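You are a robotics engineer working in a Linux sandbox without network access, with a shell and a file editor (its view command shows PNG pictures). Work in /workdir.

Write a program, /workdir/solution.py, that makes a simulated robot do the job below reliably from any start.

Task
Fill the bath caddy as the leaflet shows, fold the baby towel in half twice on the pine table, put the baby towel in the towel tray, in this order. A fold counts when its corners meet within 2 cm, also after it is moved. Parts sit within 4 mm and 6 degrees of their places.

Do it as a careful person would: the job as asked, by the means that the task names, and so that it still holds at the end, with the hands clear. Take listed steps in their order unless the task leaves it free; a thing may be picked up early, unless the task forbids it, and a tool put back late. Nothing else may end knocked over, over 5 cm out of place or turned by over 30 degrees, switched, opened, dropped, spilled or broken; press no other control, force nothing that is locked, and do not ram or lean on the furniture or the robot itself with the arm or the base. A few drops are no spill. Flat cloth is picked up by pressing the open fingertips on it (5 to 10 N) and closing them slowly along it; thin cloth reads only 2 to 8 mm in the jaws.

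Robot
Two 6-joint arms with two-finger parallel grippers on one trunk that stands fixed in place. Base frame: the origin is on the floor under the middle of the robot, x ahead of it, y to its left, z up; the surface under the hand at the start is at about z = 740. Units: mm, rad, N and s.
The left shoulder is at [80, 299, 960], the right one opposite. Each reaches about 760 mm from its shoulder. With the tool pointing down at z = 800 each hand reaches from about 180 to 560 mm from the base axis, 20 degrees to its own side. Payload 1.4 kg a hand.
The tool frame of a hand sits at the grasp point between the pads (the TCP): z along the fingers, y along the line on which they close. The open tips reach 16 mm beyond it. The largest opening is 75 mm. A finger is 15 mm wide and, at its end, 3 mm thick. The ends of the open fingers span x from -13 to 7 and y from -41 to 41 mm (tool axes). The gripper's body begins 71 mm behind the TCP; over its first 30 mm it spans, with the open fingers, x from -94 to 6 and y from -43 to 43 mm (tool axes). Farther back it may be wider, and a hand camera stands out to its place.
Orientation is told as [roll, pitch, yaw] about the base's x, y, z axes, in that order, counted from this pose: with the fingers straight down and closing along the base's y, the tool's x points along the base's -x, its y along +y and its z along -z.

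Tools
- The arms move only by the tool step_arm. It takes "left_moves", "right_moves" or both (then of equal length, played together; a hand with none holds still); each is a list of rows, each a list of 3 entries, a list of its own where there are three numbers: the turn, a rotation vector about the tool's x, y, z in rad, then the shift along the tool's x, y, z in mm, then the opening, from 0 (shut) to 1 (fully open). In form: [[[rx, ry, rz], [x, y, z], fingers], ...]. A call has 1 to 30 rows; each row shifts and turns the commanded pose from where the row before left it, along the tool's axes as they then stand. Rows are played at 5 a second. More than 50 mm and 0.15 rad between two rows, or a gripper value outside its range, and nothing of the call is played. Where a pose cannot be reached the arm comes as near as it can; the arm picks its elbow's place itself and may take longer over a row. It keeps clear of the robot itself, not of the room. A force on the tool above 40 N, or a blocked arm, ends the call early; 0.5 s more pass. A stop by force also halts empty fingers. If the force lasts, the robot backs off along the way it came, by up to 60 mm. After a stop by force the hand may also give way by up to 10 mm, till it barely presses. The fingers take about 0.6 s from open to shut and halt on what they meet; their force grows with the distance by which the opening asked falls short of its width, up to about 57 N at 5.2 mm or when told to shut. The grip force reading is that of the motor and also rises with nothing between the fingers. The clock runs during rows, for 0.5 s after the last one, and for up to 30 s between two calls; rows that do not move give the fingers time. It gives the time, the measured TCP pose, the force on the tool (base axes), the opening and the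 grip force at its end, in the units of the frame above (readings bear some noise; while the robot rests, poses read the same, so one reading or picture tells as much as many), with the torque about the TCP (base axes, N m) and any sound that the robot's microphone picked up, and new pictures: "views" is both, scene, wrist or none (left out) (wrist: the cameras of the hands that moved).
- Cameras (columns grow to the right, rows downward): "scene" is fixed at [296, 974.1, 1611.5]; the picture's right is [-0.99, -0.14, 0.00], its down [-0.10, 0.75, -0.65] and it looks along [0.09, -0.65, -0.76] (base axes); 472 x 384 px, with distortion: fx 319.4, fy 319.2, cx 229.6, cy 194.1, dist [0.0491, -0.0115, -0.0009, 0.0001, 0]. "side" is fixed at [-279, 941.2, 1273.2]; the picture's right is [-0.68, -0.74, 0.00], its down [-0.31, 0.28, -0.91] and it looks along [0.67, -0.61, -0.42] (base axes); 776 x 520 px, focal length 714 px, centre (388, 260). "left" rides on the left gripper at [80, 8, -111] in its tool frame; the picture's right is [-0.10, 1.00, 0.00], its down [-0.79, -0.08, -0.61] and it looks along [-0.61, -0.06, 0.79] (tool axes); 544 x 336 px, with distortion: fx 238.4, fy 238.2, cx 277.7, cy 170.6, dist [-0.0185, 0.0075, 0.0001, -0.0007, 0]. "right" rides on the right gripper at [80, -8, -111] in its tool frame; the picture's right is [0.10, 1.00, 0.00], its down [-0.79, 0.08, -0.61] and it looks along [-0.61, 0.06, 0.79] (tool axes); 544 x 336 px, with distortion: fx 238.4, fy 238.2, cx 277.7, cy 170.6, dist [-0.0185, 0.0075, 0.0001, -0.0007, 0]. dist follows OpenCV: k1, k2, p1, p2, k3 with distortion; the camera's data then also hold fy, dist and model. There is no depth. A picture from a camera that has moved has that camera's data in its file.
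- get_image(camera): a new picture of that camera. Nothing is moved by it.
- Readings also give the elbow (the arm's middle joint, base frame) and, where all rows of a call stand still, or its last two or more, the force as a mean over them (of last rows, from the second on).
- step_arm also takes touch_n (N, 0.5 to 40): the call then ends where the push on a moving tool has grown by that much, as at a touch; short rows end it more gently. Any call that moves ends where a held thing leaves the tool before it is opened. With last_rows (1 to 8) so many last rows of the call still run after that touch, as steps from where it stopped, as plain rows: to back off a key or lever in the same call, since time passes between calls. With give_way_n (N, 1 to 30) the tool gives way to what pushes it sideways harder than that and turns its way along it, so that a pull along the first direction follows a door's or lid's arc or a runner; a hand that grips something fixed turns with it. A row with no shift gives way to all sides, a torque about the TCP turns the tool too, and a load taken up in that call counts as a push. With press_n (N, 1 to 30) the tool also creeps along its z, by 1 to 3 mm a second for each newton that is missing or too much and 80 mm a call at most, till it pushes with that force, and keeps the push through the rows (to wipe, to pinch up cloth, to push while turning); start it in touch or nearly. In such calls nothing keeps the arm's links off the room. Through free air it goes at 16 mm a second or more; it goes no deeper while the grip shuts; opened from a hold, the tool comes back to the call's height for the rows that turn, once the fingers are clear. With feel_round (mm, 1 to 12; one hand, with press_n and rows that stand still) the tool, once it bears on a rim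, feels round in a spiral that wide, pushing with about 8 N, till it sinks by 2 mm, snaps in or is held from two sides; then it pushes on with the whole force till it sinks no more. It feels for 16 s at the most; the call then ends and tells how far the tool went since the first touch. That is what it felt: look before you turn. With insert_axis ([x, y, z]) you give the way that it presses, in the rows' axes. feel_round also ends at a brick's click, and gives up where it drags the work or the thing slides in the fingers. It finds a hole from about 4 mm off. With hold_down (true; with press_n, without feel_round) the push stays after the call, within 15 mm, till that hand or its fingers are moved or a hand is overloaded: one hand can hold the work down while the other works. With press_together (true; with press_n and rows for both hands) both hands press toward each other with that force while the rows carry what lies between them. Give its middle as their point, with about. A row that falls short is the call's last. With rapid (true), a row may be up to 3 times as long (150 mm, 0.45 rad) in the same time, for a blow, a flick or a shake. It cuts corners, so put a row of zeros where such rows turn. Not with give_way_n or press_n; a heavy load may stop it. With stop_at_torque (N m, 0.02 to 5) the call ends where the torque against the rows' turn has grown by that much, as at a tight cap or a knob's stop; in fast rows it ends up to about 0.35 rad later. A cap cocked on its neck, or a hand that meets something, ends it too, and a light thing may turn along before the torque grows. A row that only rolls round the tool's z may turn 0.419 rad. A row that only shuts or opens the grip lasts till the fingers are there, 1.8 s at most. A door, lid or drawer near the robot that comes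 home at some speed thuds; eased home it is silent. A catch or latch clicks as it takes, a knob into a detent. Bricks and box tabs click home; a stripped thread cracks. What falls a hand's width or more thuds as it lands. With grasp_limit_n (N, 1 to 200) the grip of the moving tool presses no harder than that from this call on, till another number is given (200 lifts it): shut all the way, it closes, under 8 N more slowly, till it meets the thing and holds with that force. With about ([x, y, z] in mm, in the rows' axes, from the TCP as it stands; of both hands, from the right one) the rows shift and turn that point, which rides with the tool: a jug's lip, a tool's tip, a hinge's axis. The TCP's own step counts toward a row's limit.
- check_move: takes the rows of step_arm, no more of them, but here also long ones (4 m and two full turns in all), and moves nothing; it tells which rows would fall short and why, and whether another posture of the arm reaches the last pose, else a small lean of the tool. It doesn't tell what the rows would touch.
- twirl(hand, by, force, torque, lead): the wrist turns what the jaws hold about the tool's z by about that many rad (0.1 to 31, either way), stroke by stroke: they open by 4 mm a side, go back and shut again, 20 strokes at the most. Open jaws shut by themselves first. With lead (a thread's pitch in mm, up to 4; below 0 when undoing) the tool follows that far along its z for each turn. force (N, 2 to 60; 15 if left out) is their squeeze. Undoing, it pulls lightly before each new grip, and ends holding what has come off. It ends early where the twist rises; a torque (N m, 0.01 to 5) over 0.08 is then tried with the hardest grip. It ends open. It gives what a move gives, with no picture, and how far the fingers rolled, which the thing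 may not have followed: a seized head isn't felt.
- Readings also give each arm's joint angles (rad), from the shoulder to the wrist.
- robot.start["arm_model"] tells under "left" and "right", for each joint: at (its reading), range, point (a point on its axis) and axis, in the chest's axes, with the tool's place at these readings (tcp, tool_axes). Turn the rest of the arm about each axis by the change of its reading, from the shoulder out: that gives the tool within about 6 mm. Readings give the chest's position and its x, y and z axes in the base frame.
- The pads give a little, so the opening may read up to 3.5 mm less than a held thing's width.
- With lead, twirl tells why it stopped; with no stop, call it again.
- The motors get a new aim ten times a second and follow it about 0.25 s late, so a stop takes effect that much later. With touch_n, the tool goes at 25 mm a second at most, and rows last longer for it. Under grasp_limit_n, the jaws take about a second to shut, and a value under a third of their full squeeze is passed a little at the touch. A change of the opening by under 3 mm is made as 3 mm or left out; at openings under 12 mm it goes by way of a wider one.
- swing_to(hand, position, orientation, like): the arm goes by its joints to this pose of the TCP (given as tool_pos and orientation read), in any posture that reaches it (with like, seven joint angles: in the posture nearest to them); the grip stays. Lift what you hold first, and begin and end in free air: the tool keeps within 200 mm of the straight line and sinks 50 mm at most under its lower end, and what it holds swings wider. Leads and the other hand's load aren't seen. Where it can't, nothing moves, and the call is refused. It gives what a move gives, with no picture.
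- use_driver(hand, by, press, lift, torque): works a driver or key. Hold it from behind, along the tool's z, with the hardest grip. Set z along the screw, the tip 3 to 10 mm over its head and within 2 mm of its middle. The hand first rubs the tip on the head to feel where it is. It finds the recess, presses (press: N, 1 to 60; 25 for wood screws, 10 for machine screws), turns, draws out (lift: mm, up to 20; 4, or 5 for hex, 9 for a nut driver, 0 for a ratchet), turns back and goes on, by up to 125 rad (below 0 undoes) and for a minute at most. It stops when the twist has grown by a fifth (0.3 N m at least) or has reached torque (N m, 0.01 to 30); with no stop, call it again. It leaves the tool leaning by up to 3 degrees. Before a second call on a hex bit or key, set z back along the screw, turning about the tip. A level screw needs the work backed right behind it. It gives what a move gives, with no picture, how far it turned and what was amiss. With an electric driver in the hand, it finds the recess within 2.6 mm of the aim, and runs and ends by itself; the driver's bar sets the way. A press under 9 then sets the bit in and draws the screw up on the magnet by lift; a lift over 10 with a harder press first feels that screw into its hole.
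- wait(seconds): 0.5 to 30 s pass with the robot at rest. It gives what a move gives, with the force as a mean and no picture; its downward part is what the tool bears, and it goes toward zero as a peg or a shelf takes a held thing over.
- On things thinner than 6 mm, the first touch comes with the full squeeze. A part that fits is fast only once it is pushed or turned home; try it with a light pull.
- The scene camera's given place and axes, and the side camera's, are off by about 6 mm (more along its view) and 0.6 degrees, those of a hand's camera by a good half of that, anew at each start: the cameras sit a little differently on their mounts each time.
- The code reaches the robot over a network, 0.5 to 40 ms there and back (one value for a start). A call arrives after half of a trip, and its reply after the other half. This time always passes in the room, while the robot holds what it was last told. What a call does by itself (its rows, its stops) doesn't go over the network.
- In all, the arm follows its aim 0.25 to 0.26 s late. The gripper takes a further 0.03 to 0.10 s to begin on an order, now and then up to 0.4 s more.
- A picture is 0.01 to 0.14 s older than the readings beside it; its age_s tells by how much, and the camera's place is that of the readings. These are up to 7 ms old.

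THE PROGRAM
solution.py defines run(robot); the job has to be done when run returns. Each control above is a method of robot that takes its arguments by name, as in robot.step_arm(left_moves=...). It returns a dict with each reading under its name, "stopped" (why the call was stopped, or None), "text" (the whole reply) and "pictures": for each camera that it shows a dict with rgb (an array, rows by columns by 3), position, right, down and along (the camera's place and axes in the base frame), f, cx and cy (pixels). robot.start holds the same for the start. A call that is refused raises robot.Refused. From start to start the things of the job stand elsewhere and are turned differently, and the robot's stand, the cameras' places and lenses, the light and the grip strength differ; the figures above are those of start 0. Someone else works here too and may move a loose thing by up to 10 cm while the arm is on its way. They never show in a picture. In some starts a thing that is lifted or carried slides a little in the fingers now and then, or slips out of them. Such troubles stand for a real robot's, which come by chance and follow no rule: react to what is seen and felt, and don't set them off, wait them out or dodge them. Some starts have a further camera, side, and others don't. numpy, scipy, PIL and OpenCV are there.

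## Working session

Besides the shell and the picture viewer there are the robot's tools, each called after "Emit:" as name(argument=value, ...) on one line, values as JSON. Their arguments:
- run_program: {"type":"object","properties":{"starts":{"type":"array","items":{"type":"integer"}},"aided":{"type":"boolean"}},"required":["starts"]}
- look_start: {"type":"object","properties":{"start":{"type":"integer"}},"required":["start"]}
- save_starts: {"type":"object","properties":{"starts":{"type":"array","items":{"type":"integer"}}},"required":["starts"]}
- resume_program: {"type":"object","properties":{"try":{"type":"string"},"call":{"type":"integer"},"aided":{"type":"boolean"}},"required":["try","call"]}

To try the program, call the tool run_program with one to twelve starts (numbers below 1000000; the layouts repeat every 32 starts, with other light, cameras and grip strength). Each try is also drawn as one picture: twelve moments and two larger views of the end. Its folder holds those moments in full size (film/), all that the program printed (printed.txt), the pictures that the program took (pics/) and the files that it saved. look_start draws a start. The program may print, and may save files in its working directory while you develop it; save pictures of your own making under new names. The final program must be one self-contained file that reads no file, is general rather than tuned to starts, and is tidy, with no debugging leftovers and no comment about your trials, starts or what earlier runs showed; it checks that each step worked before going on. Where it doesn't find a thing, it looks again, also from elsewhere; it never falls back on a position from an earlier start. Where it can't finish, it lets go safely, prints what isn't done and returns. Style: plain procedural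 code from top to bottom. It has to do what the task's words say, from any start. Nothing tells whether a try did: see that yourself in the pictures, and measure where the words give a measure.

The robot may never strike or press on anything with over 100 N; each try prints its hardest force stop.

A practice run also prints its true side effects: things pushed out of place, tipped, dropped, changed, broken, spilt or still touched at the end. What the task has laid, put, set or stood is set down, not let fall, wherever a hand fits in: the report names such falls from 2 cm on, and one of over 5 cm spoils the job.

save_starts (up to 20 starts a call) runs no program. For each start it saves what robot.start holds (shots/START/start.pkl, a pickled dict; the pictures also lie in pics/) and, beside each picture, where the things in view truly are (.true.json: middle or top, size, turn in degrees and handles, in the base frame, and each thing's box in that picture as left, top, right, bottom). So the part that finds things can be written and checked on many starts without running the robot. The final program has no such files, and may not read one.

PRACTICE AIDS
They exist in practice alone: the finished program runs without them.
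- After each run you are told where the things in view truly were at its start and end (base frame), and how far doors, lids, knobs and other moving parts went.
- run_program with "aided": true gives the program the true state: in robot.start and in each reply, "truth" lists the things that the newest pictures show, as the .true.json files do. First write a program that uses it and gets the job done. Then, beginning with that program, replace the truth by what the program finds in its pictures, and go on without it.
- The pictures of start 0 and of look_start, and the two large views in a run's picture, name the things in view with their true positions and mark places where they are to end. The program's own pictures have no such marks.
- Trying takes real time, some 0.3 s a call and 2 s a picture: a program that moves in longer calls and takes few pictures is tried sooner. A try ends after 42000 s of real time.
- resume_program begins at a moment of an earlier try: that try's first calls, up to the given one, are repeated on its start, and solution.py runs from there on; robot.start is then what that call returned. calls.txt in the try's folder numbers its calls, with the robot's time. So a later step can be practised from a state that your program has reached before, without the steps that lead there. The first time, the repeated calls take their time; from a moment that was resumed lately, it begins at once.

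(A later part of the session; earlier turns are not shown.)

Emit:
run_program(starts=[300,301,302,303,304,305,306,339,308,309,310,311], aided=true)

```text
start 300: the program ran to its end; ended at 1605 s after 1007 calls; force stops 0; side effects: none; picture: runs/135_start300/film.png
truly, at the start (base frame, mm): bath caddy middle [484.0, 403.0, 760.0], turned 88.0 degrees; bath foam bottle middle [523.0, 753.0, 802.0], turned 4.0 degrees; shampoo bottle middle [447.0, 830.0, 799.0], turned -149.0 degrees; body milk bottle middle [346.0, 830.0, 794.0], turned 177.0 degrees; massage oil bottle middle [540.0, 575.0, 789.0], turned -28.0 degrees; caddy divider middle [381.0, 669.0, 769.0], turned -87.0 degrees; caddy divider middle [384.0, 618.0, 769.0], turned -87.0 degrees; baby soap middle [271.0, 674.0, 752.0], turned -137.0 degrees; cream jar middle [339.0, 517.0, 763.0], turned 33.0 degrees; little duck middle [244.0, 572.0, 764.0], turned 155.0 degrees; baby hairbrush middle [219.0, 346.0, 805.0], turned -121.0 degrees; bath thermometer middle [274.0, 317.0, 797.0], turned -121.0 degrees; baby towel middle [360.0, 100.0, 745.0], its own corners [[191.0, 228.0, 743.0], [193.0, -31.0, 743.0], [529.0, -6.0, 743.0], [529.0, 219.0, 743.0]], 97% lying open; pine table top [545.0, 250.0, 740.0], turned -90.0 degrees; towel tray top [343.0, -177.0, 744.0], turned -110.0 degrees; brush block middle [247.0, 333.0, 756.0], turned -121.0 degrees
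truly, at the end (base frame, mm): bath caddy middle [484.0, 403.0, 760.0], turned 88.0 degrees; bath foam bottle middle [441.0, 304.0, 808.0], turned -29.0 degrees; shampoo bottle middle [442.0, 359.0, 805.0], turned 131.0 degrees; body milk bottle middle [445.0, 415.0, 800.0], turned 74.0 degrees; massage oil bottle middle [448.0, 472.0, 795.0], turned -59.0 degrees; caddy divider middle [514.0, 423.0, 769.0], turned -92.0 degrees; caddy divider middle [510.0, 347.0, 769.0], turned -92.0 degrees; baby soap middle [511.0, 309.0, 758.0], turned 87.0 degrees; cream jar middle [513.0, 385.0, 769.0], turned 51.0 degrees; little duck middle [515.0, 461.0, 770.0], turned 86.0 degrees; baby hairbrush middle [524.0, 521.0, 806.0], turned 87.0 degrees; bath thermometer middle [452.0, 521.0, 798.0], turned -64.0 degrees; baby towel middle [337.0, -160.0, 756.0], its own corners [[423.0, -114.0, 753.0], [421.0, -112.0, 758.0], [422.0, -121.0, 776.0], [429.0, -118.0, 747.0]], 27% lying open; pine table top [545.0, 250.0, 740.0], turned -90.0 degrees; towel tray top [343.0, -177.0, 744.0], turned -110.0 degrees; brush block middle [250.0, 332.0, 756.0], turned -120.0 degrees
The caddy is filled, and the towel lies folded in the tray. Not done: nothing.

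start 301: the program ran to its end; ended at 1442 s after 887 calls; force stops 0; side effects: none; picture: runs/135_start301/film.png
truly, at the start (base frame, mm): bath caddy middle [523.0, 329.0, 760.0], turned -89.0 degrees; bath foam bottle middle [334.0, 729.0, 802.0], turned 113.0 degrees; shampoo bottle middle [331.0, 396.0, 799.0], turned 178.0 degrees; body milk bottle middle [492.0, 525.0, 794.0], turned -52.0 degrees; massage oil bottle middle [508.0, 679.0, 789.0], turned 55.0 degrees; caddy divider middle [405.0, 575.0, 769.0], turned -114.0 degrees; caddy divider middle [383.0, 528.0, 769.0], turned -114.0 degrees; baby soap middle [250.0, 404.0, 752.0], turned -63.0 degrees; cream jar middle [346.0, 315.0, 763.0], turned 126.0 degrees; little duck middle [618.0, 634.0, 764.0], turned 151.0 degrees; baby hairbrush middle [309.0, 217.0, 805.0], turned -78.0 degrees; bath thermometer middle [369.0, 233.0, 797.0], turned -78.0 degrees; baby towel middle [425.0, 51.0, 745.0], its own corners [[259.0, 183.0, 743.0], [255.0, -76.0, 743.0], [591.0, -59.0, 743.0], [597.0, 167.0, 743.0]], 95% lying open; pine table top [595.0, 200.0, 740.0], turned -90.0 degrees; towel tray top [503.0, -244.0, 744.0], turned -106.0 degrees; brush block middle [339.0, 226.0, 756.0], turned -78.0 degrees
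truly, at the end (base frame, mm): bath caddy middle [523.0, 329.0, 760.0], turned -89.0 degrees; bath foam bottle middle [561.0, 432.0, 808.0], turned 73.0 degrees; shampoo bottle middle [563.0, 376.0, 805.0], turned -174.0 degrees; body milk bottle middle [564.0, 319.0, 800.0], turned -6.0 degrees; massage oil bottle middle [565.0, 264.0, 795.0], turned 23.0 degrees; caddy divider middle [491.0, 383.0, 769.0], turned -89.0 degrees; caddy divider middle [494.0, 308.0, 769.0], turned -88.0 degrees; baby soap middle [493.0, 422.0, 758.0], turned -89.0 degrees; cream jar middle [493.0, 345.0, 769.0], turned -156.0 degrees; little duck middle [495.0, 269.0, 770.0], turned -90.0 degrees; baby hairbrush middle [491.0, 210.0, 806.0], turned -89.0 degrees; bath thermometer middle [563.0, 213.0, 798.0], turned -56.0 degrees; baby towel middle [508.0, -231.0, 756.0], its own corners [[591.0, -178.0, 753.0], [596.0, -178.0, 760.0], [594.0, -189.0, 764.0], [595.0, -185.0, 747.0]], 27% lying open; pine table top [595.0, 200.0, 740.0], turned -90.0 degrees; towel tray top [503.0, -244.0, 744.0], turned -106.0 degrees; brush block middle [344.0, 226.0, 756.0], turned -76.0 degrees
The caddy is filled, and the towel lies folded in the tray. Not done: nothing.

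start 302: the program ran to its end; ended at 1377 s after 900 calls; force stops 0; side effects: none; picture: runs/135_start302/film.png
truly, at the start (base frame, mm): bath caddy middle [459.0, 358.0, 760.0], turned -90.0 degrees; bath foam bottle middle [450.0, 593.0, 802.0], turned -7.0 degrees; shampoo bottle middle [599.0, 280.0, 799.0], turned -53.0 degrees; body milk bottle middle [704.0, 597.0, 794.0], turned -14.0 degrees; massage oil bottle middle [530.0, 577.0, 789.0], turned 54.0 degrees; caddy divider middle [353.0, 660.0, 769.0], turned -70.0 degrees; caddy divider middle [371.0, 611.0, 769.0], turned -70.0 degrees; baby soap middle [262.0, 690.0, 752.0], turned -71.0 degrees; cream jar middle [367.0, 543.0, 763.0], turned -175.0 degrees; little duck middle [263.0, 345.0, 764.0], turned -36.0 degrees; baby hairbrush middle [252.0, 247.0, 805.0], turned -108.0 degrees; bath thermometer middle [312.0, 230.0, 797.0], turned -108.0 degrees; baby towel middle [408.0, 41.0, 745.0], its own corners [[239.0, 170.0, 743.0], [240.0, -89.0, 743.0], [576.0, -66.0, 743.0], [578.0, 160.0, 743.0]], 96% lying open; pine table top [595.0, 200.0, 740.0], turned -90.0 degrees; towel tray top [365.0, -214.0, 744.0], turned -97.0 degrees; brush block middle [282.0, 240.0, 756.0], turned -108.0 degrees
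truly, at the end (base frame, mm): bath caddy middle [459.0, 358.0, 760.0], turned -90.0 degrees; bath foam bottle middle [500.0, 460.0, 808.0], turned -24.0 degrees; shampoo bottle middle [499.0, 403.0, 805.0], turned 5.0 degrees; body milk bottle middle [499.0, 348.0, 800.0], turned -23.0 degrees; massage oil bottle middle [499.0, 290.0, 795.0], turned 51.0 degrees; caddy divider middle [429.0, 413.0, 769.0], turned -90.0 degrees; caddy divider middle [430.0, 337.0, 769.0], turned -90.0 degrees; baby soap middle [430.0, 452.0, 758.0], turned -90.0 degrees; cream jar middle [428.0, 375.0, 769.0], turned -151.0 degrees; little duck middle [430.0, 298.0, 770.0], turned -90.0 degrees; baby hairbrush middle [423.0, 237.0, 806.0], turned -92.0 degrees; bath thermometer middle [497.0, 241.0, 798.0], turned -109.0 degrees; baby towel middle [361.0, -219.0, 756.0], its own corners [[432.0, -156.0, 753.0], [438.0, -156.0, 760.0], [442.0, -166.0, 764.0], [438.0, -158.0, 747.0]], 27% lying open; pine table top [595.0, 200.0, 740.0], turned -90.0 degrees; towel tray top [362.0, -235.0, 744.0], turned -98.0 degrees; brush block middle [291.0, 237.0, 756.0], turned -108.0 degrees
While moving the body milk bottle: stopped in row 6 (left hand): the held thing left the tool; the commanded pose is now the measured one
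The caddy is filled, and the towel lies folded in the tray. Not done: nothing.

start 303: the program ran to its end; ended at 1487 s after 941 calls; force stops 0; side effects: none; picture: runs/135_start303/film.png
truly, at the start (base frame, mm): bath caddy middle [432.0, 366.0, 760.0], turned 100.0 degrees; bath foam bottle middle [578.0, 606.0, 802.0], turned 145.0 degrees; shampoo bottle middle [360.0, 625.0, 799.0], turned 96.0 degrees; body milk bottle middle [386.0, 683.0, 794.0], turned -97.0 degrees; massage oil bottle middle [491.0, 627.0, 789.0], turned 46.0 degrees; caddy divider middle [278.0, 672.0, 769.0], turned -91.0 degrees; caddy divider middle [278.0, 620.0, 769.0], turned -91.0 degrees; baby soap middle [467.0, 737.0, 752.0], turned 118.0 degrees; cream jar middle [238.0, 376.0, 763.0], turned -82.0 degrees; little duck middle [207.0, 449.0, 764.0], turned -124.0 degrees; baby hairbrush middle [233.0, 216.0, 805.0], turned -66.0 degrees; bath thermometer middle [289.0, 243.0, 797.0], turned -66.0 degrees; baby towel middle [360.0, 50.0, 745.0], its own corners [[191.0, 178.0, 743.0], [193.0, -81.0, 743.0], [529.0, -56.0, 743.0], [529.0, 169.0, 743.0]], 97% lying open; pine table top [545.0, 200.0, 740.0], turned -90.0 degrees; towel tray top [398.0, -196.0, 744.0], turned -84.0 degrees; slotted block middle [278.0, 646.0, 750.0], turned -91.0 degrees
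truly, at the end (base frame, mm): bath caddy middle [432.0, 366.0, 760.0], turned 100.0 degrees; bath foam bottle middle [412.0, 258.0, 808.0], turned 117.0 degrees; shampoo bottle middle [401.0, 316.0, 805.0], turned 98.0 degrees; body milk bottle middle [391.0, 369.0, 800.0], turned -93.0 degrees; massage oil bottle middle [380.0, 424.0, 795.0], turned -45.0 degrees; caddy divider middle [457.0, 392.0, 769.0], turned -79.0 degrees; caddy divider middle [471.0, 317.0, 769.0], turned -79.0 degrees; baby soap middle [478.0, 279.0, 758.0], turned -80.0 degrees; cream jar middle [465.0, 354.0, 769.0], turned 148.0 degrees; little duck middle [448.0, 431.0, 770.0], turned 102.0 degrees; baby hairbrush middle [445.0, 489.0, 806.0], turned 100.0 degrees; bath thermometer middle [375.0, 474.0, 798.0], turned 22.0 degrees; baby towel middle [393.0, -206.0, 756.0], its own corners [[445.0, -128.0, 753.0], [452.0, -127.0, 759.0], [460.0, -136.0, 773.0], [448.0, -129.0, 747.0]], 27% lying open; pine table top [545.0, 200.0, 740.0], turned -90.0 degrees; towel tray top [401.0, -220.0, 744.0], turned -85.0 degrees; brush block middle [269.0, 230.0, 756.0], turned -65.0 degrees
The caddy is filled, and the towel lies folded in the tray. Not done: nothing.

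start 304: the program ran to its end; ended at 1458 s after 951 calls; force stops 0; side effects: none; picture: runs/135_start304/film.png
truly, at the start (base frame, mm): bath caddy middle [459.0, 358.0, 760.0], turned -90.0 degrees; bath foam bottle middle [621.0, 452.0, 802.0], turned 52.0 degrees; shampoo bottle middle [592.0, 746.0, 799.0], turned 73.0 degrees; body milk bottle middle [487.0, 626.0, 794.0], turned -32.0 degrees; massage oil bottle middle [596.0, 293.0, 789.0], turned 146.0 degrees; caddy divider middle [256.0, 553.0, 769.0], turned -95.0 degrees; caddy divider middle [252.0, 501.0, 769.0], turned -95.0 degrees; baby soap middle [403.0, 670.0, 752.0], turned -67.0 degrees; cream jar middle [277.0, 382.0, 763.0], turned -47.0 degrees; little duck middle [257.0, 289.0, 764.0], turned -164.0 degrees; baby hairbrush middle [251.0, 212.0, 805.0], turned -97.0 degrees; bath thermometer middle [313.0, 208.0, 797.0], turned -97.0 degrees; baby towel middle [385.0, 44.0, 745.0], its own corners [[207.0, 161.0, 743.0], [227.0, -98.0, 743.0], [560.0, -51.0, 743.0], [546.0, 175.0, 743.0]], 96% lying open; pine table top [595.0, 200.0, 740.0], turned -90.0 degrees; towel tray top [419.0, -216.0, 744.0], turned -92.0 degrees; slotted block middle [254.0, 527.0, 750.0], turned -95.0 degrees
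truly, at the end (base frame, mm): bath caddy middle [459.0, 358.0, 760.0], turned -90.0 degrees; bath foam bottle middle [499.0, 458.0, 808.0], turned 50.0 degrees; shampoo bottle middle [500.0, 402.0, 805.0], turned 65.0 degrees; body milk bottle middle [500.0, 348.0, 800.0], turned -4.0 degrees; massage oil bottle middle [500.0, 291.0, 795.0], turned 145.0 degrees; caddy divider middle [430.0, 413.0, 769.0], turned -90.0 degrees; caddy divider middle [430.0, 337.0, 769.0], turned -89.0 degrees; baby soap middle [429.0, 450.0, 758.0], turned -90.0 degrees; cream jar middle [432.0, 374.0, 769.0], turned 12.0 degrees; little duck middle [430.0, 298.0, 770.0], turned -90.0 degrees; baby hairbrush middle [425.0, 239.0, 806.0], turned -90.0 degrees; bath thermometer middle [497.0, 241.0, 798.0], turned -96.0 degrees; baby towel middle [408.0, -232.0, 756.0], its own corners [[465.0, -156.0, 753.0], [465.0, -155.0, 765.0], [476.0, -162.0, 764.0], [470.0, -157.0, 747.0]], 27% lying open; pine table top [595.0, 200.0, 740.0], turned -90.0 degrees; towel tray top [418.0, -242.0, 744.0], turned -92.0 degrees; brush block middle [291.0, 209.0, 756.0], turned -95.0 degrees
The caddy is filled, and the towel lies folded in the tray. Not done: nothing.

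start 305: the program ran to its end; ended at 1194 s after 791 calls; force stops 0; side effects: none; picture: runs/135_start305/film.png
truly, at the start (base frame, mm): bath caddy middle [519.0, 284.0, 760.0], turned 97.0 degrees; bath foam bottle middle [575.0, 479.0, 802.0], turned -32.0 degrees; shampoo bottle middle [468.0, 512.0, 799.0], turned 53.0 degrees; body milk bottle middle [409.0, 594.0, 794.0], turned 105.0 degrees; massage oil bottle middle [341.0, 575.0, 789.0], turned 155.0 degrees; caddy divider middle [335.0, 464.0, 769.0], turned -91.0 degrees; caddy divider middle [334.0, 412.0, 769.0], turned -91.0 degrees; baby soap middle [256.0, 406.0, 752.0], turned -69.0 degrees; cream jar middle [243.0, 310.0, 763.0], turned -121.0 degrees; little duck middle [371.0, 298.0, 764.0], turned 44.0 degrees; baby hairbrush middle [268.0, 189.0, 805.0], turned -85.0 degrees; bath thermometer middle [330.0, 197.0, 797.0], turned -85.0 degrees; baby towel middle [410.0, 0.0, 745.0], its own corners [[241.0, 128.0, 743.0], [243.0, -131.0, 743.0], [579.0, -106.0, 743.0], [579.0, 119.0, 743.0]], 97% lying open; pine table top [595.0, 150.0, 740.0], turned -90.0 degrees; towel tray top [455.0, -301.0, 744.0], turned -88.0 degrees; slotted block middle [335.0, 438.0, 750.0], turned -91.0 degrees
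truly, at the end (base frame, mm): bath caddy middle [519.0, 284.0, 760.0], turned 97.0 degrees; bath foam bottle middle [492.0, 179.0, 808.0], turned -78.0 degrees; shampoo bottle middle [486.0, 234.0, 805.0], turned 68.0 degrees; body milk bottle middle [479.0, 290.0, 800.0], turned 115.0 degrees; massage oil bottle middle [471.0, 346.0, 795.0], turned 139.0 degrees; caddy divider middle [555.0, 232.0, 769.0], turned -83.0 degrees; caddy divider middle [546.0, 308.0, 769.0], turned -83.0 degrees; baby soap middle [559.0, 194.0, 758.0], turned 97.0 degrees; cream jar middle [550.0, 270.0, 769.0], turned 104.0 degrees; little duck middle [542.0, 346.0, 770.0], turned 97.0 degrees; baby hairbrush middle [539.0, 407.0, 806.0], turned 96.0 degrees; bath thermometer middle [470.0, 392.0, 798.0], turned 28.0 degrees; baby towel middle [450.0, -288.0, 756.0], its own corners [[501.0, -212.0, 752.0], [513.0, -210.0, 759.0], [523.0, -217.0, 761.0], [505.0, -213.0, 747.0]], 28% lying open; pine table top [595.0, 150.0, 740.0], turned -90.0 degrees; towel tray top [455.0, -301.0, 744.0], turned -88.0 degrees; slotted block middle [335.0, 439.0, 750.0], turned -90.0 degrees
The caddy is filled, and the towel lies folded in the tray. Not done: nothing.

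start 306: the program ran to its end; ended at 1584 s after 984 calls; force stops 0; side effects: none; picture: runs/135_start306/film.png
truly, at the start (base frame, mm): bath caddy middle [492.0, 425.0, 760.0], turned -98.0 degrees; bath foam bottle middle [597.0, 729.0, 802.0], turned 87.0 degrees; shampoo bottle middle [433.0, 609.0, 799.0], turned -11.0 degrees; body milk bottle middle [359.0, 558.0, 794.0], turned -136.0 degrees; massage oil bottle middle [365.0, 407.0, 789.0], turned 169.0 degrees; caddy divider middle [317.0, 724.0, 769.0], turned -87.0 degrees; caddy divider middle [319.0, 672.0, 769.0], turned -87.0 degrees; baby soap middle [217.0, 711.0, 752.0], turned 177.0 degrees; cream jar middle [215.0, 570.0, 763.0], turned 36.0 degrees; little duck middle [253.0, 446.0, 764.0], turned -166.0 degrees; baby hairbrush middle [203.0, 316.0, 805.0], turned -70.0 degrees; bath thermometer middle [260.0, 340.0, 797.0], turned -70.0 degrees; baby towel middle [384.0, 155.0, 745.0], its own corners [[211.0, 279.0, 743.0], [220.0, 19.0, 743.0], [555.0, 53.0, 743.0], [550.0, 279.0, 743.0]], 95% lying open; pine table top [545.0, 300.0, 740.0], turned -90.0 degrees; towel tray top [381.0, -110.0, 744.0], turned -76.0 degrees; towel tray middle [381.0, -110.0, 754.0], turned -76.0 degrees
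truly, at the end (base frame, mm): bath caddy middle [492.0, 425.0, 760.0], turned -98.0 degrees; bath foam bottle middle [544.0, 518.0, 808.0], turned 60.0 degrees; shampoo bottle middle [539.0, 465.0, 805.0], turned 14.0 degrees; body milk bottle middle [531.0, 410.0, 800.0], turned -105.0 degrees; massage oil bottle middle [523.0, 352.0, 795.0], turned 95.0 degrees; caddy divider middle [459.0, 408.0, 769.0], turned -98.0 degrees; caddy divider middle [470.0, 483.0, 769.0], turned -98.0 degrees; baby soap middle [476.0, 521.0, 758.0], turned -98.0 degrees; cream jar middle [465.0, 446.0, 769.0], turned 64.0 degrees; little duck middle [455.0, 369.0, 770.0], turned -98.0 degrees; baby hairbrush middle [440.0, 312.0, 806.0], turned -95.0 degrees; bath thermometer middle [513.0, 304.0, 798.0], turned -123.0 degrees; baby towel middle [372.0, -126.0, 757.0], its own corners [[413.0, -41.0, 756.0], [408.0, -39.0, 758.0], [412.0, -42.0, 778.0], [416.0, -39.0, 747.0]], 27% lying open; pine table top [545.0, 300.0, 740.0], turned -90.0 degrees; towel tray top [388.0, -135.0, 744.0], turned -75.0 degrees; brush block middle [240.0, 329.0, 756.0], turned -68.0 degrees
The caddy is filled, and the towel lies folded in the tray. Not done: nothing.

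start 339: the program ran to its end; ended at 513 s after 294 calls; force stops 0; side effects: none; picture: runs/135_start339/film.png
truly, at the start (base frame, mm): bath caddy middle [559.0, 358.0, 760.0], turned -90.0 degrees; bath foam bottle middle [680.0, 443.0, 802.0], turned -100.0 degrees; shampoo bottle middle [680.0, 542.0, 799.0], turned 16.0 degrees; body milk bottle middle [313.0, 601.0, 794.0], turned -131.0 degrees; massage oil bottle middle [398.0, 331.0, 789.0], turned -97.0 degrees; caddy divider middle [434.0, 567.0, 769.0], turned -96.0 degrees; caddy divider middle [429.0, 516.0, 769.0], turned -96.0 degrees; baby soap middle [534.0, 633.0, 752.0], turned 151.0 degrees; cream jar middle [347.0, 451.0, 763.0], turned -85.0 degrees; little duck middle [551.0, 539.0, 764.0], turned 176.0 degrees; baby hairbrush middle [345.0, 252.0, 805.0], turned -110.0 degrees; bath thermometer middle [405.0, 233.0, 797.0], turned -110.0 degrees; baby towel middle [575.0, 58.0, 745.0], its own corners [[410.0, 192.0, 743.0], [403.0, -67.0, 743.0], [740.0, -54.0, 743.0], [748.0, 172.0, 743.0]], 95% lying open; pine table top [695.0, 200.0, 740.0], turned -90.0 degrees; towel tray top [543.0, -216.0, 744.0], turned -103.0 degrees; brush block middle [376.0, 244.0, 756.0], turned -110.0 degrees
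truly, at the end (base frame, mm): bath caddy middle [559.0, 358.0, 760.0], turned -90.0 degrees; bath foam bottle middle [680.0, 443.0, 802.0], turned -100.0 degrees; shampoo bottle middle [680.0, 542.0, 799.0], turned 16.0 degrees; body milk bottle middle [313.0, 601.0, 794.0], turned -131.0 degrees; massage oil bottle middle [398.0, 331.0, 789.0], turned -97.0 degrees; caddy divider middle [529.0, 413.0, 769.0], turned -90.0 degrees; caddy divider middle [529.0, 337.0, 769.0], turned -90.0 degrees; baby soap middle [551.0, 692.0, 752.0], turned 145.0 degrees; cream jar middle [347.0, 451.0, 763.0], turned -85.0 degrees; little duck middle [551.0, 539.0, 764.0], turned 176.0 degrees; baby hairbrush middle [345.0, 252.0, 805.0], turned -110.0 degrees; bath thermometer middle [405.0, 233.0, 797.0], turned -110.0 degrees; baby towel middle [575.0, 58.0, 745.0], its own corners [[410.0, 192.0, 743.0], [403.0, -67.0, 743.0], [740.0, -54.0, 743.0], [748.0, 172.0, 743.0]], 95% lying open; pine table top [695.0, 200.0, 740.0], turned -90.0 degrees; towel tray top [543.0, -216.0, 744.0], turned -103.0 degrees; brush block middle [376.0, 244.0, 756.0], turned -110.0 degrees
While moving the soap: it slipped out of the fingers
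Stopped, because the soap could not be brought to its place. Not done: the soap is not in its place in the caddy; the cream jar is not in its place in the caddy; the duck is not in its place in the caddy; the bath foam bottle is not in its place in the caddy; the shampoo bottle is not in its place in the caddy; the body milk bottle is not in its place in the caddy; the massage oil bottle is not in its place in the caddy; the hairbrush is not in its place in the caddy; the thermometer is not in its place in the caddy; the towel is not folded twice; the towel is not in the tray.

start 308: the program ran to its end; ended at 1578 s after 974 calls; force stops 0; side effects: none; picture: runs/135_start308/film.png
truly, at the start (base frame, mm): bath caddy middle [529.0, 210.0, 760.0], turned -75.0 degrees; bath foam bottle middle [444.0, 414.0, 802.0], turned 134.0 degrees; shampoo bottle middle [536.0, 462.0, 799.0], turned -142.0 degrees; body milk bottle middle [675.0, 499.0, 794.0], turned -14.0 degrees; massage oil bottle middle [287.0, 279.0, 789.0], turned 171.0 degrees; caddy divider middle [338.0, 492.0, 769.0], turned -91.0 degrees; caddy divider middle [336.0, 440.0, 769.0], turned -91.0 degrees; baby soap middle [563.0, 586.0, 752.0], turned 81.0 degrees; cream jar middle [352.0, 350.0, 763.0], turned 124.0 degrees; little duck middle [377.0, 270.0, 764.0], turned -147.0 degrees; baby hairbrush middle [293.0, 188.0, 805.0], turned -93.0 degrees; bath thermometer middle [355.0, 188.0, 797.0], turned -93.0 degrees; baby towel middle [475.0, -85.0, 745.0], its own corners [[309.0, 48.0, 743.0], [305.0, -212.0, 743.0], [641.0, -196.0, 743.0], [647.0, 30.0, 743.0]], 96% lying open; pine table top [645.0, 50.0, 740.0], turned -90.0 degrees; towel tray top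 [532.0, -398.0, 744.0], turned -62.0 degrees; brush block middle [324.0, 189.0, 756.0], turned -93.0 degrees
truly, at the end (base frame, mm): bath caddy middle [529.0, 210.0, 760.0], turned -75.0 degrees; bath foam bottle middle [543.0, 317.0, 808.0], turned 112.0 degrees; shampoo bottle middle [558.0, 263.0, 805.0], turned 141.0 degrees; body milk bottle middle [572.0, 209.0, 800.0], turned 18.0 degrees; massage oil bottle middle [585.0, 154.0, 795.0], turned -94.0 degrees; caddy divider middle [486.0, 255.0, 769.0], turned -75.0 degrees; caddy divider middle [506.0, 182.0, 769.0], turned -75.0 degrees; baby soap middle [477.0, 292.0, 758.0], turned -75.0 degrees; cream jar middle [498.0, 220.0, 769.0], turned 8.0 degrees; little duck middle [518.0, 145.0, 770.0], turned -73.0 degrees; baby hairbrush middle [526.0, 85.0, 806.0], turned -75.0 degrees; bath thermometer middle [596.0, 106.0, 798.0], turned -89.0 degrees; baby towel middle [521.0, -385.0, 756.0], its own corners [[546.0, -291.0, 754.0], [548.0, -289.0, 762.0], [561.0, -297.0, 765.0], [547.0, -292.0, 747.0]], 27% lying open; pine table top [645.0, 50.0, 740.0], turned -90.0 degrees; towel tray top [532.0, -398.0, 744.0], turned -62.0 degrees; slotted block middle [337.0, 467.0, 750.0], turned -91.0 degrees
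The caddy is filled, and the towel lies folded in the tray. Not done: nothing.

start 309: the program ran to its end; ended at 1334 s after 866 calls; force stops 0; side effects: none; picture: runs/135_start309/film.png
truly, at the start (base frame, mm): bath caddy middle [409.0, 308.0, 760.0], turned -90.0 degrees; bath foam bottle middle [290.0, 719.0, 802.0], turned -15.0 degrees; shampoo bottle middle [548.0, 436.0, 799.0], turned -82.0 degrees; body milk bottle middle [240.0, 444.0, 794.0], turned 23.0 degrees; massage oil bottle middle [522.0, 636.0, 789.0], turned -36.0 degrees; caddy divider middle [236.0, 581.0, 769.0], turned -99.0 degrees; caddy divider middle [228.0, 530.0, 769.0], turned -99.0 degrees; baby soap middle [392.0, 517.0, 752.0], turned 110.0 degrees; cream jar middle [256.0, 334.0, 763.0], turned -106.0 degrees; little duck middle [585.0, 277.0, 764.0], turned 37.0 degrees; baby hairbrush middle [206.0, 245.0, 805.0], turned -111.0 degrees; bath thermometer middle [265.0, 226.0, 797.0], turned -111.0 degrees; baby towel middle [413.0, 6.0, 745.0], its own corners [[237.0, 126.0, 743.0], [253.0, -133.0, 743.0], [587.0, -92.0, 743.0], [576.0, 134.0, 743.0]], 96% lying open; pine table top [545.0, 150.0, 740.0], turned -90.0 degrees; towel tray top [383.0, -286.0, 744.0], turned -119.0 degrees; brush block middle [236.0, 237.0, 756.0], turned -111.0 degrees
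truly, at the end (base frame, mm): bath caddy middle [409.0, 308.0, 760.0], turned -90.0 degrees; bath foam bottle middle [449.0, 410.0, 808.0], turned -65.0 degrees; shampoo bottle middle [450.0, 354.0, 805.0], turned -41.0 degrees; body milk bottle middle [450.0, 296.0, 800.0], turned -53.0 degrees; massage oil bottle middle [449.0, 241.0, 795.0], turned -32.0 degrees; caddy divider middle [380.0, 363.0, 769.0], turned -90.0 degrees; caddy divider middle [379.0, 287.0, 769.0], turned -90.0 degrees; baby soap middle [380.0, 402.0, 758.0], turned -90.0 degrees; cream jar middle [380.0, 324.0, 769.0], turned -57.0 degrees; little duck middle [380.0, 248.0, 770.0], turned -91.0 degrees; baby hairbrush middle [373.0, 189.0, 806.0], turned -91.0 degrees; bath thermometer middle [447.0, 191.0, 798.0], turned -124.0 degrees; baby towel middle [384.0, -271.0, 756.0], its own corners [[473.0, -236.0, 753.0], [476.0, -237.0, 760.0], [479.0, -251.0, 764.0], [476.0, -239.0, 747.0]], 27% lying open; pine table top [545.0, 150.0, 740.0], turned -90.0 degrees; towel tray top [383.0, -286.0, 744.0], turned -119.0 degrees; brush block middle [246.0, 232.0, 756.0], turned -111.0 degrees
While moving the soap: it slipped out of the fingers
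While moving the cream jar: stopped in row 5 (left hand): the held thing left the tool; the commanded pose is now the measured one
The caddy is filled, and the towel lies folded in the tray. Not done: nothing.

start 310: the program ran to its end; ended at 1463 s after 917 calls; force stops 0; side effects: none; picture: runs/135_start310/film.png
truly, at the start (base frame, mm): bath caddy middle [507.0, 388.0, 760.0], turned 91.0 degrees; bath foam bottle middle [266.0, 440.0, 802.0], turned -114.0 degrees; shampoo bottle middle [411.0, 593.0, 799.0], turned 131.0 degrees; body milk bottle middle [392.0, 801.0, 794.0], turned 27.0 degrees; massage oil bottle middle [511.0, 730.0, 789.0], turned -43.0 degrees; caddy divider middle [294.0, 664.0, 769.0], turned -83.0 degrees; caddy divider middle [301.0, 612.0, 769.0], turned -83.0 degrees; baby soap middle [515.0, 666.0, 752.0], turned 168.0 degrees; cream jar middle [385.0, 432.0, 763.0], turned 147.0 degrees; little duck middle [294.0, 357.0, 764.0], turned -178.0 degrees; baby hairbrush middle [317.0, 267.0, 805.0], turned -99.0 degrees; bath thermometer middle [379.0, 259.0, 797.0], turned -99.0 degrees; baby towel middle [444.0, 97.0, 745.0], its own corners [[274.0, 225.0, 743.0], [277.0, -34.0, 743.0], [613.0, -9.0, 743.0], [613.0, 217.0, 743.0]], 95% lying open; pine table top [595.0, 250.0, 740.0], turned -90.0 degrees; towel tray top [518.0, -165.0, 744.0], turned -69.0 degrees; slotted block middle [297.0, 638.0, 750.0], turned -83.0 degrees
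truly, at the end (base frame, mm): bath caddy middle [507.0, 388.0, 760.0], turned 91.0 degrees; bath foam bottle middle [467.0, 287.0, 808.0], turned -143.0 degrees; shampoo bottle middle [468.0, 344.0, 805.0], turned 141.0 degrees; body milk bottle middle [466.0, 399.0, 800.0], turned -82.0 degrees; massage oil bottle middle [466.0, 454.0, 795.0], turned -106.0 degrees; caddy divider middle [536.0, 410.0, 769.0], turned -89.0 degrees; caddy divider middle [536.0, 333.0, 769.0], turned -89.0 degrees; baby soap middle [537.0, 297.0, 758.0], turned 91.0 degrees; cream jar middle [536.0, 373.0, 769.0], turned -177.0 degrees; little duck middle [536.0, 450.0, 770.0], turned 92.0 degrees; baby hairbrush middle [539.0, 507.0, 806.0], turned 91.0 degrees; bath thermometer middle [466.0, 505.0, 798.0], turned -20.0 degrees; baby towel middle [511.0, -150.0, 756.0], its own corners [[550.0, -59.0, 754.0], [548.0, -59.0, 760.0], [553.0, -72.0, 774.0], [555.0, -60.0, 747.0]], 27% lying open; pine table top [595.0, 250.0, 740.0], turned -90.0 degrees; towel tray top [518.0, -165.0, 744.0], turned -69.0 degrees; brush block middle [352.0, 263.0, 756.0], turned -99.0 degrees
The caddy is filled, and the towel lies folded in the tray. Not done: nothing.

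start 311: the program ran to its end; ended at 1383 s after 899 calls; force stops 0; side effects: none; picture: runs/135_start311/film.png
truly, at the start (base frame, mm): bath caddy middle [455.0, 316.0, 760.0], turned -90.0 degrees; bath foam bottle middle [570.0, 516.0, 802.0], turned -163.0 degrees; shampoo bottle middle [450.0, 691.0, 799.0], turned 79.0 degrees; body milk bottle middle [580.0, 331.0, 794.0], turned -60.0 degrees; massage oil bottle middle [331.0, 490.0, 789.0], turned 166.0 degrees; caddy divider middle [337.0, 619.0, 769.0], turned -100.0 degrees; caddy divider middle [328.0, 567.0, 769.0], turned -100.0 degrees; baby soap middle [528.0, 684.0, 752.0], turned 104.0 degrees; cream jar middle [269.0, 473.0, 763.0], turned 78.0 degrees; little duck middle [331.0, 347.0, 764.0], turned 6.0 degrees; baby hairbrush middle [253.0, 220.0, 805.0], turned -89.0 degrees; bath thermometer middle [315.0, 224.0, 797.0], turned -89.0 degrees; baby towel middle [449.0, 55.0, 745.0], its own corners [[274.0, 176.0, 743.0], [288.0, -83.0, 743.0], [622.0, -42.0, 743.0], [612.0, 183.0, 743.0]], 96% lying open; pine table top [595.0, 200.0, 740.0], turned -90.0 degrees; towel tray top [462.0, -248.0, 744.0], turned -109.0 degrees; brush block middle [284.0, 224.0, 756.0], turned -89.0 degrees
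truly, at the end (base frame, mm): bath caddy middle [455.0, 316.0, 760.0], turned -90.0 degrees; bath foam bottle middle [496.0, 416.0, 808.0], turned -163.0 degrees; shampoo bottle middle [494.0, 362.0, 805.0], turned 101.0 degrees; body milk bottle middle [495.0, 306.0, 800.0], turned 11.0 degrees; massage oil bottle middle [496.0, 248.0, 795.0], turned 101.0 degrees; caddy divider middle [425.0, 295.0, 769.0], turned -90.0 degrees; caddy divider middle [425.0, 371.0, 769.0], turned -90.0 degrees; baby soap middle [425.0, 410.0, 758.0], turned 90.0 degrees; cream jar middle [428.0, 332.0, 769.0], turned 145.0 degrees; little duck middle [426.0, 258.0, 770.0], turned -90.0 degrees; baby hairbrush middle [420.0, 197.0, 806.0], turned -91.0 degrees; bath thermometer middle [493.0, 200.0, 798.0], turned -71.0 degrees; baby towel middle [463.0, -250.0, 755.0], its own corners [[552.0, -209.0, 754.0], [556.0, -209.0, 759.0], [549.0, -219.0, 767.0], [556.0, -213.0, 747.0]], 27% lying open; pine table top [595.0, 200.0, 740.0], turned -90.0 degrees; towel tray top [455.0, -268.0, 744.0], turned -109.0 degrees; brush block middle [291.0, 221.0, 756.0], turned -87.0 degrees
The caddy is filled, and the towel lies folded in the tray. Not done: nothing.
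```

```bash
cd /workdir && ls runs | tail -15
```

```text
134_start296
134_start307
134_start319
135_start300
135_start301
135_start302
135_start303
135_start304
135_start305
135_start306
135_start308
135_start309
135_start310
135_start311
135_start339
```

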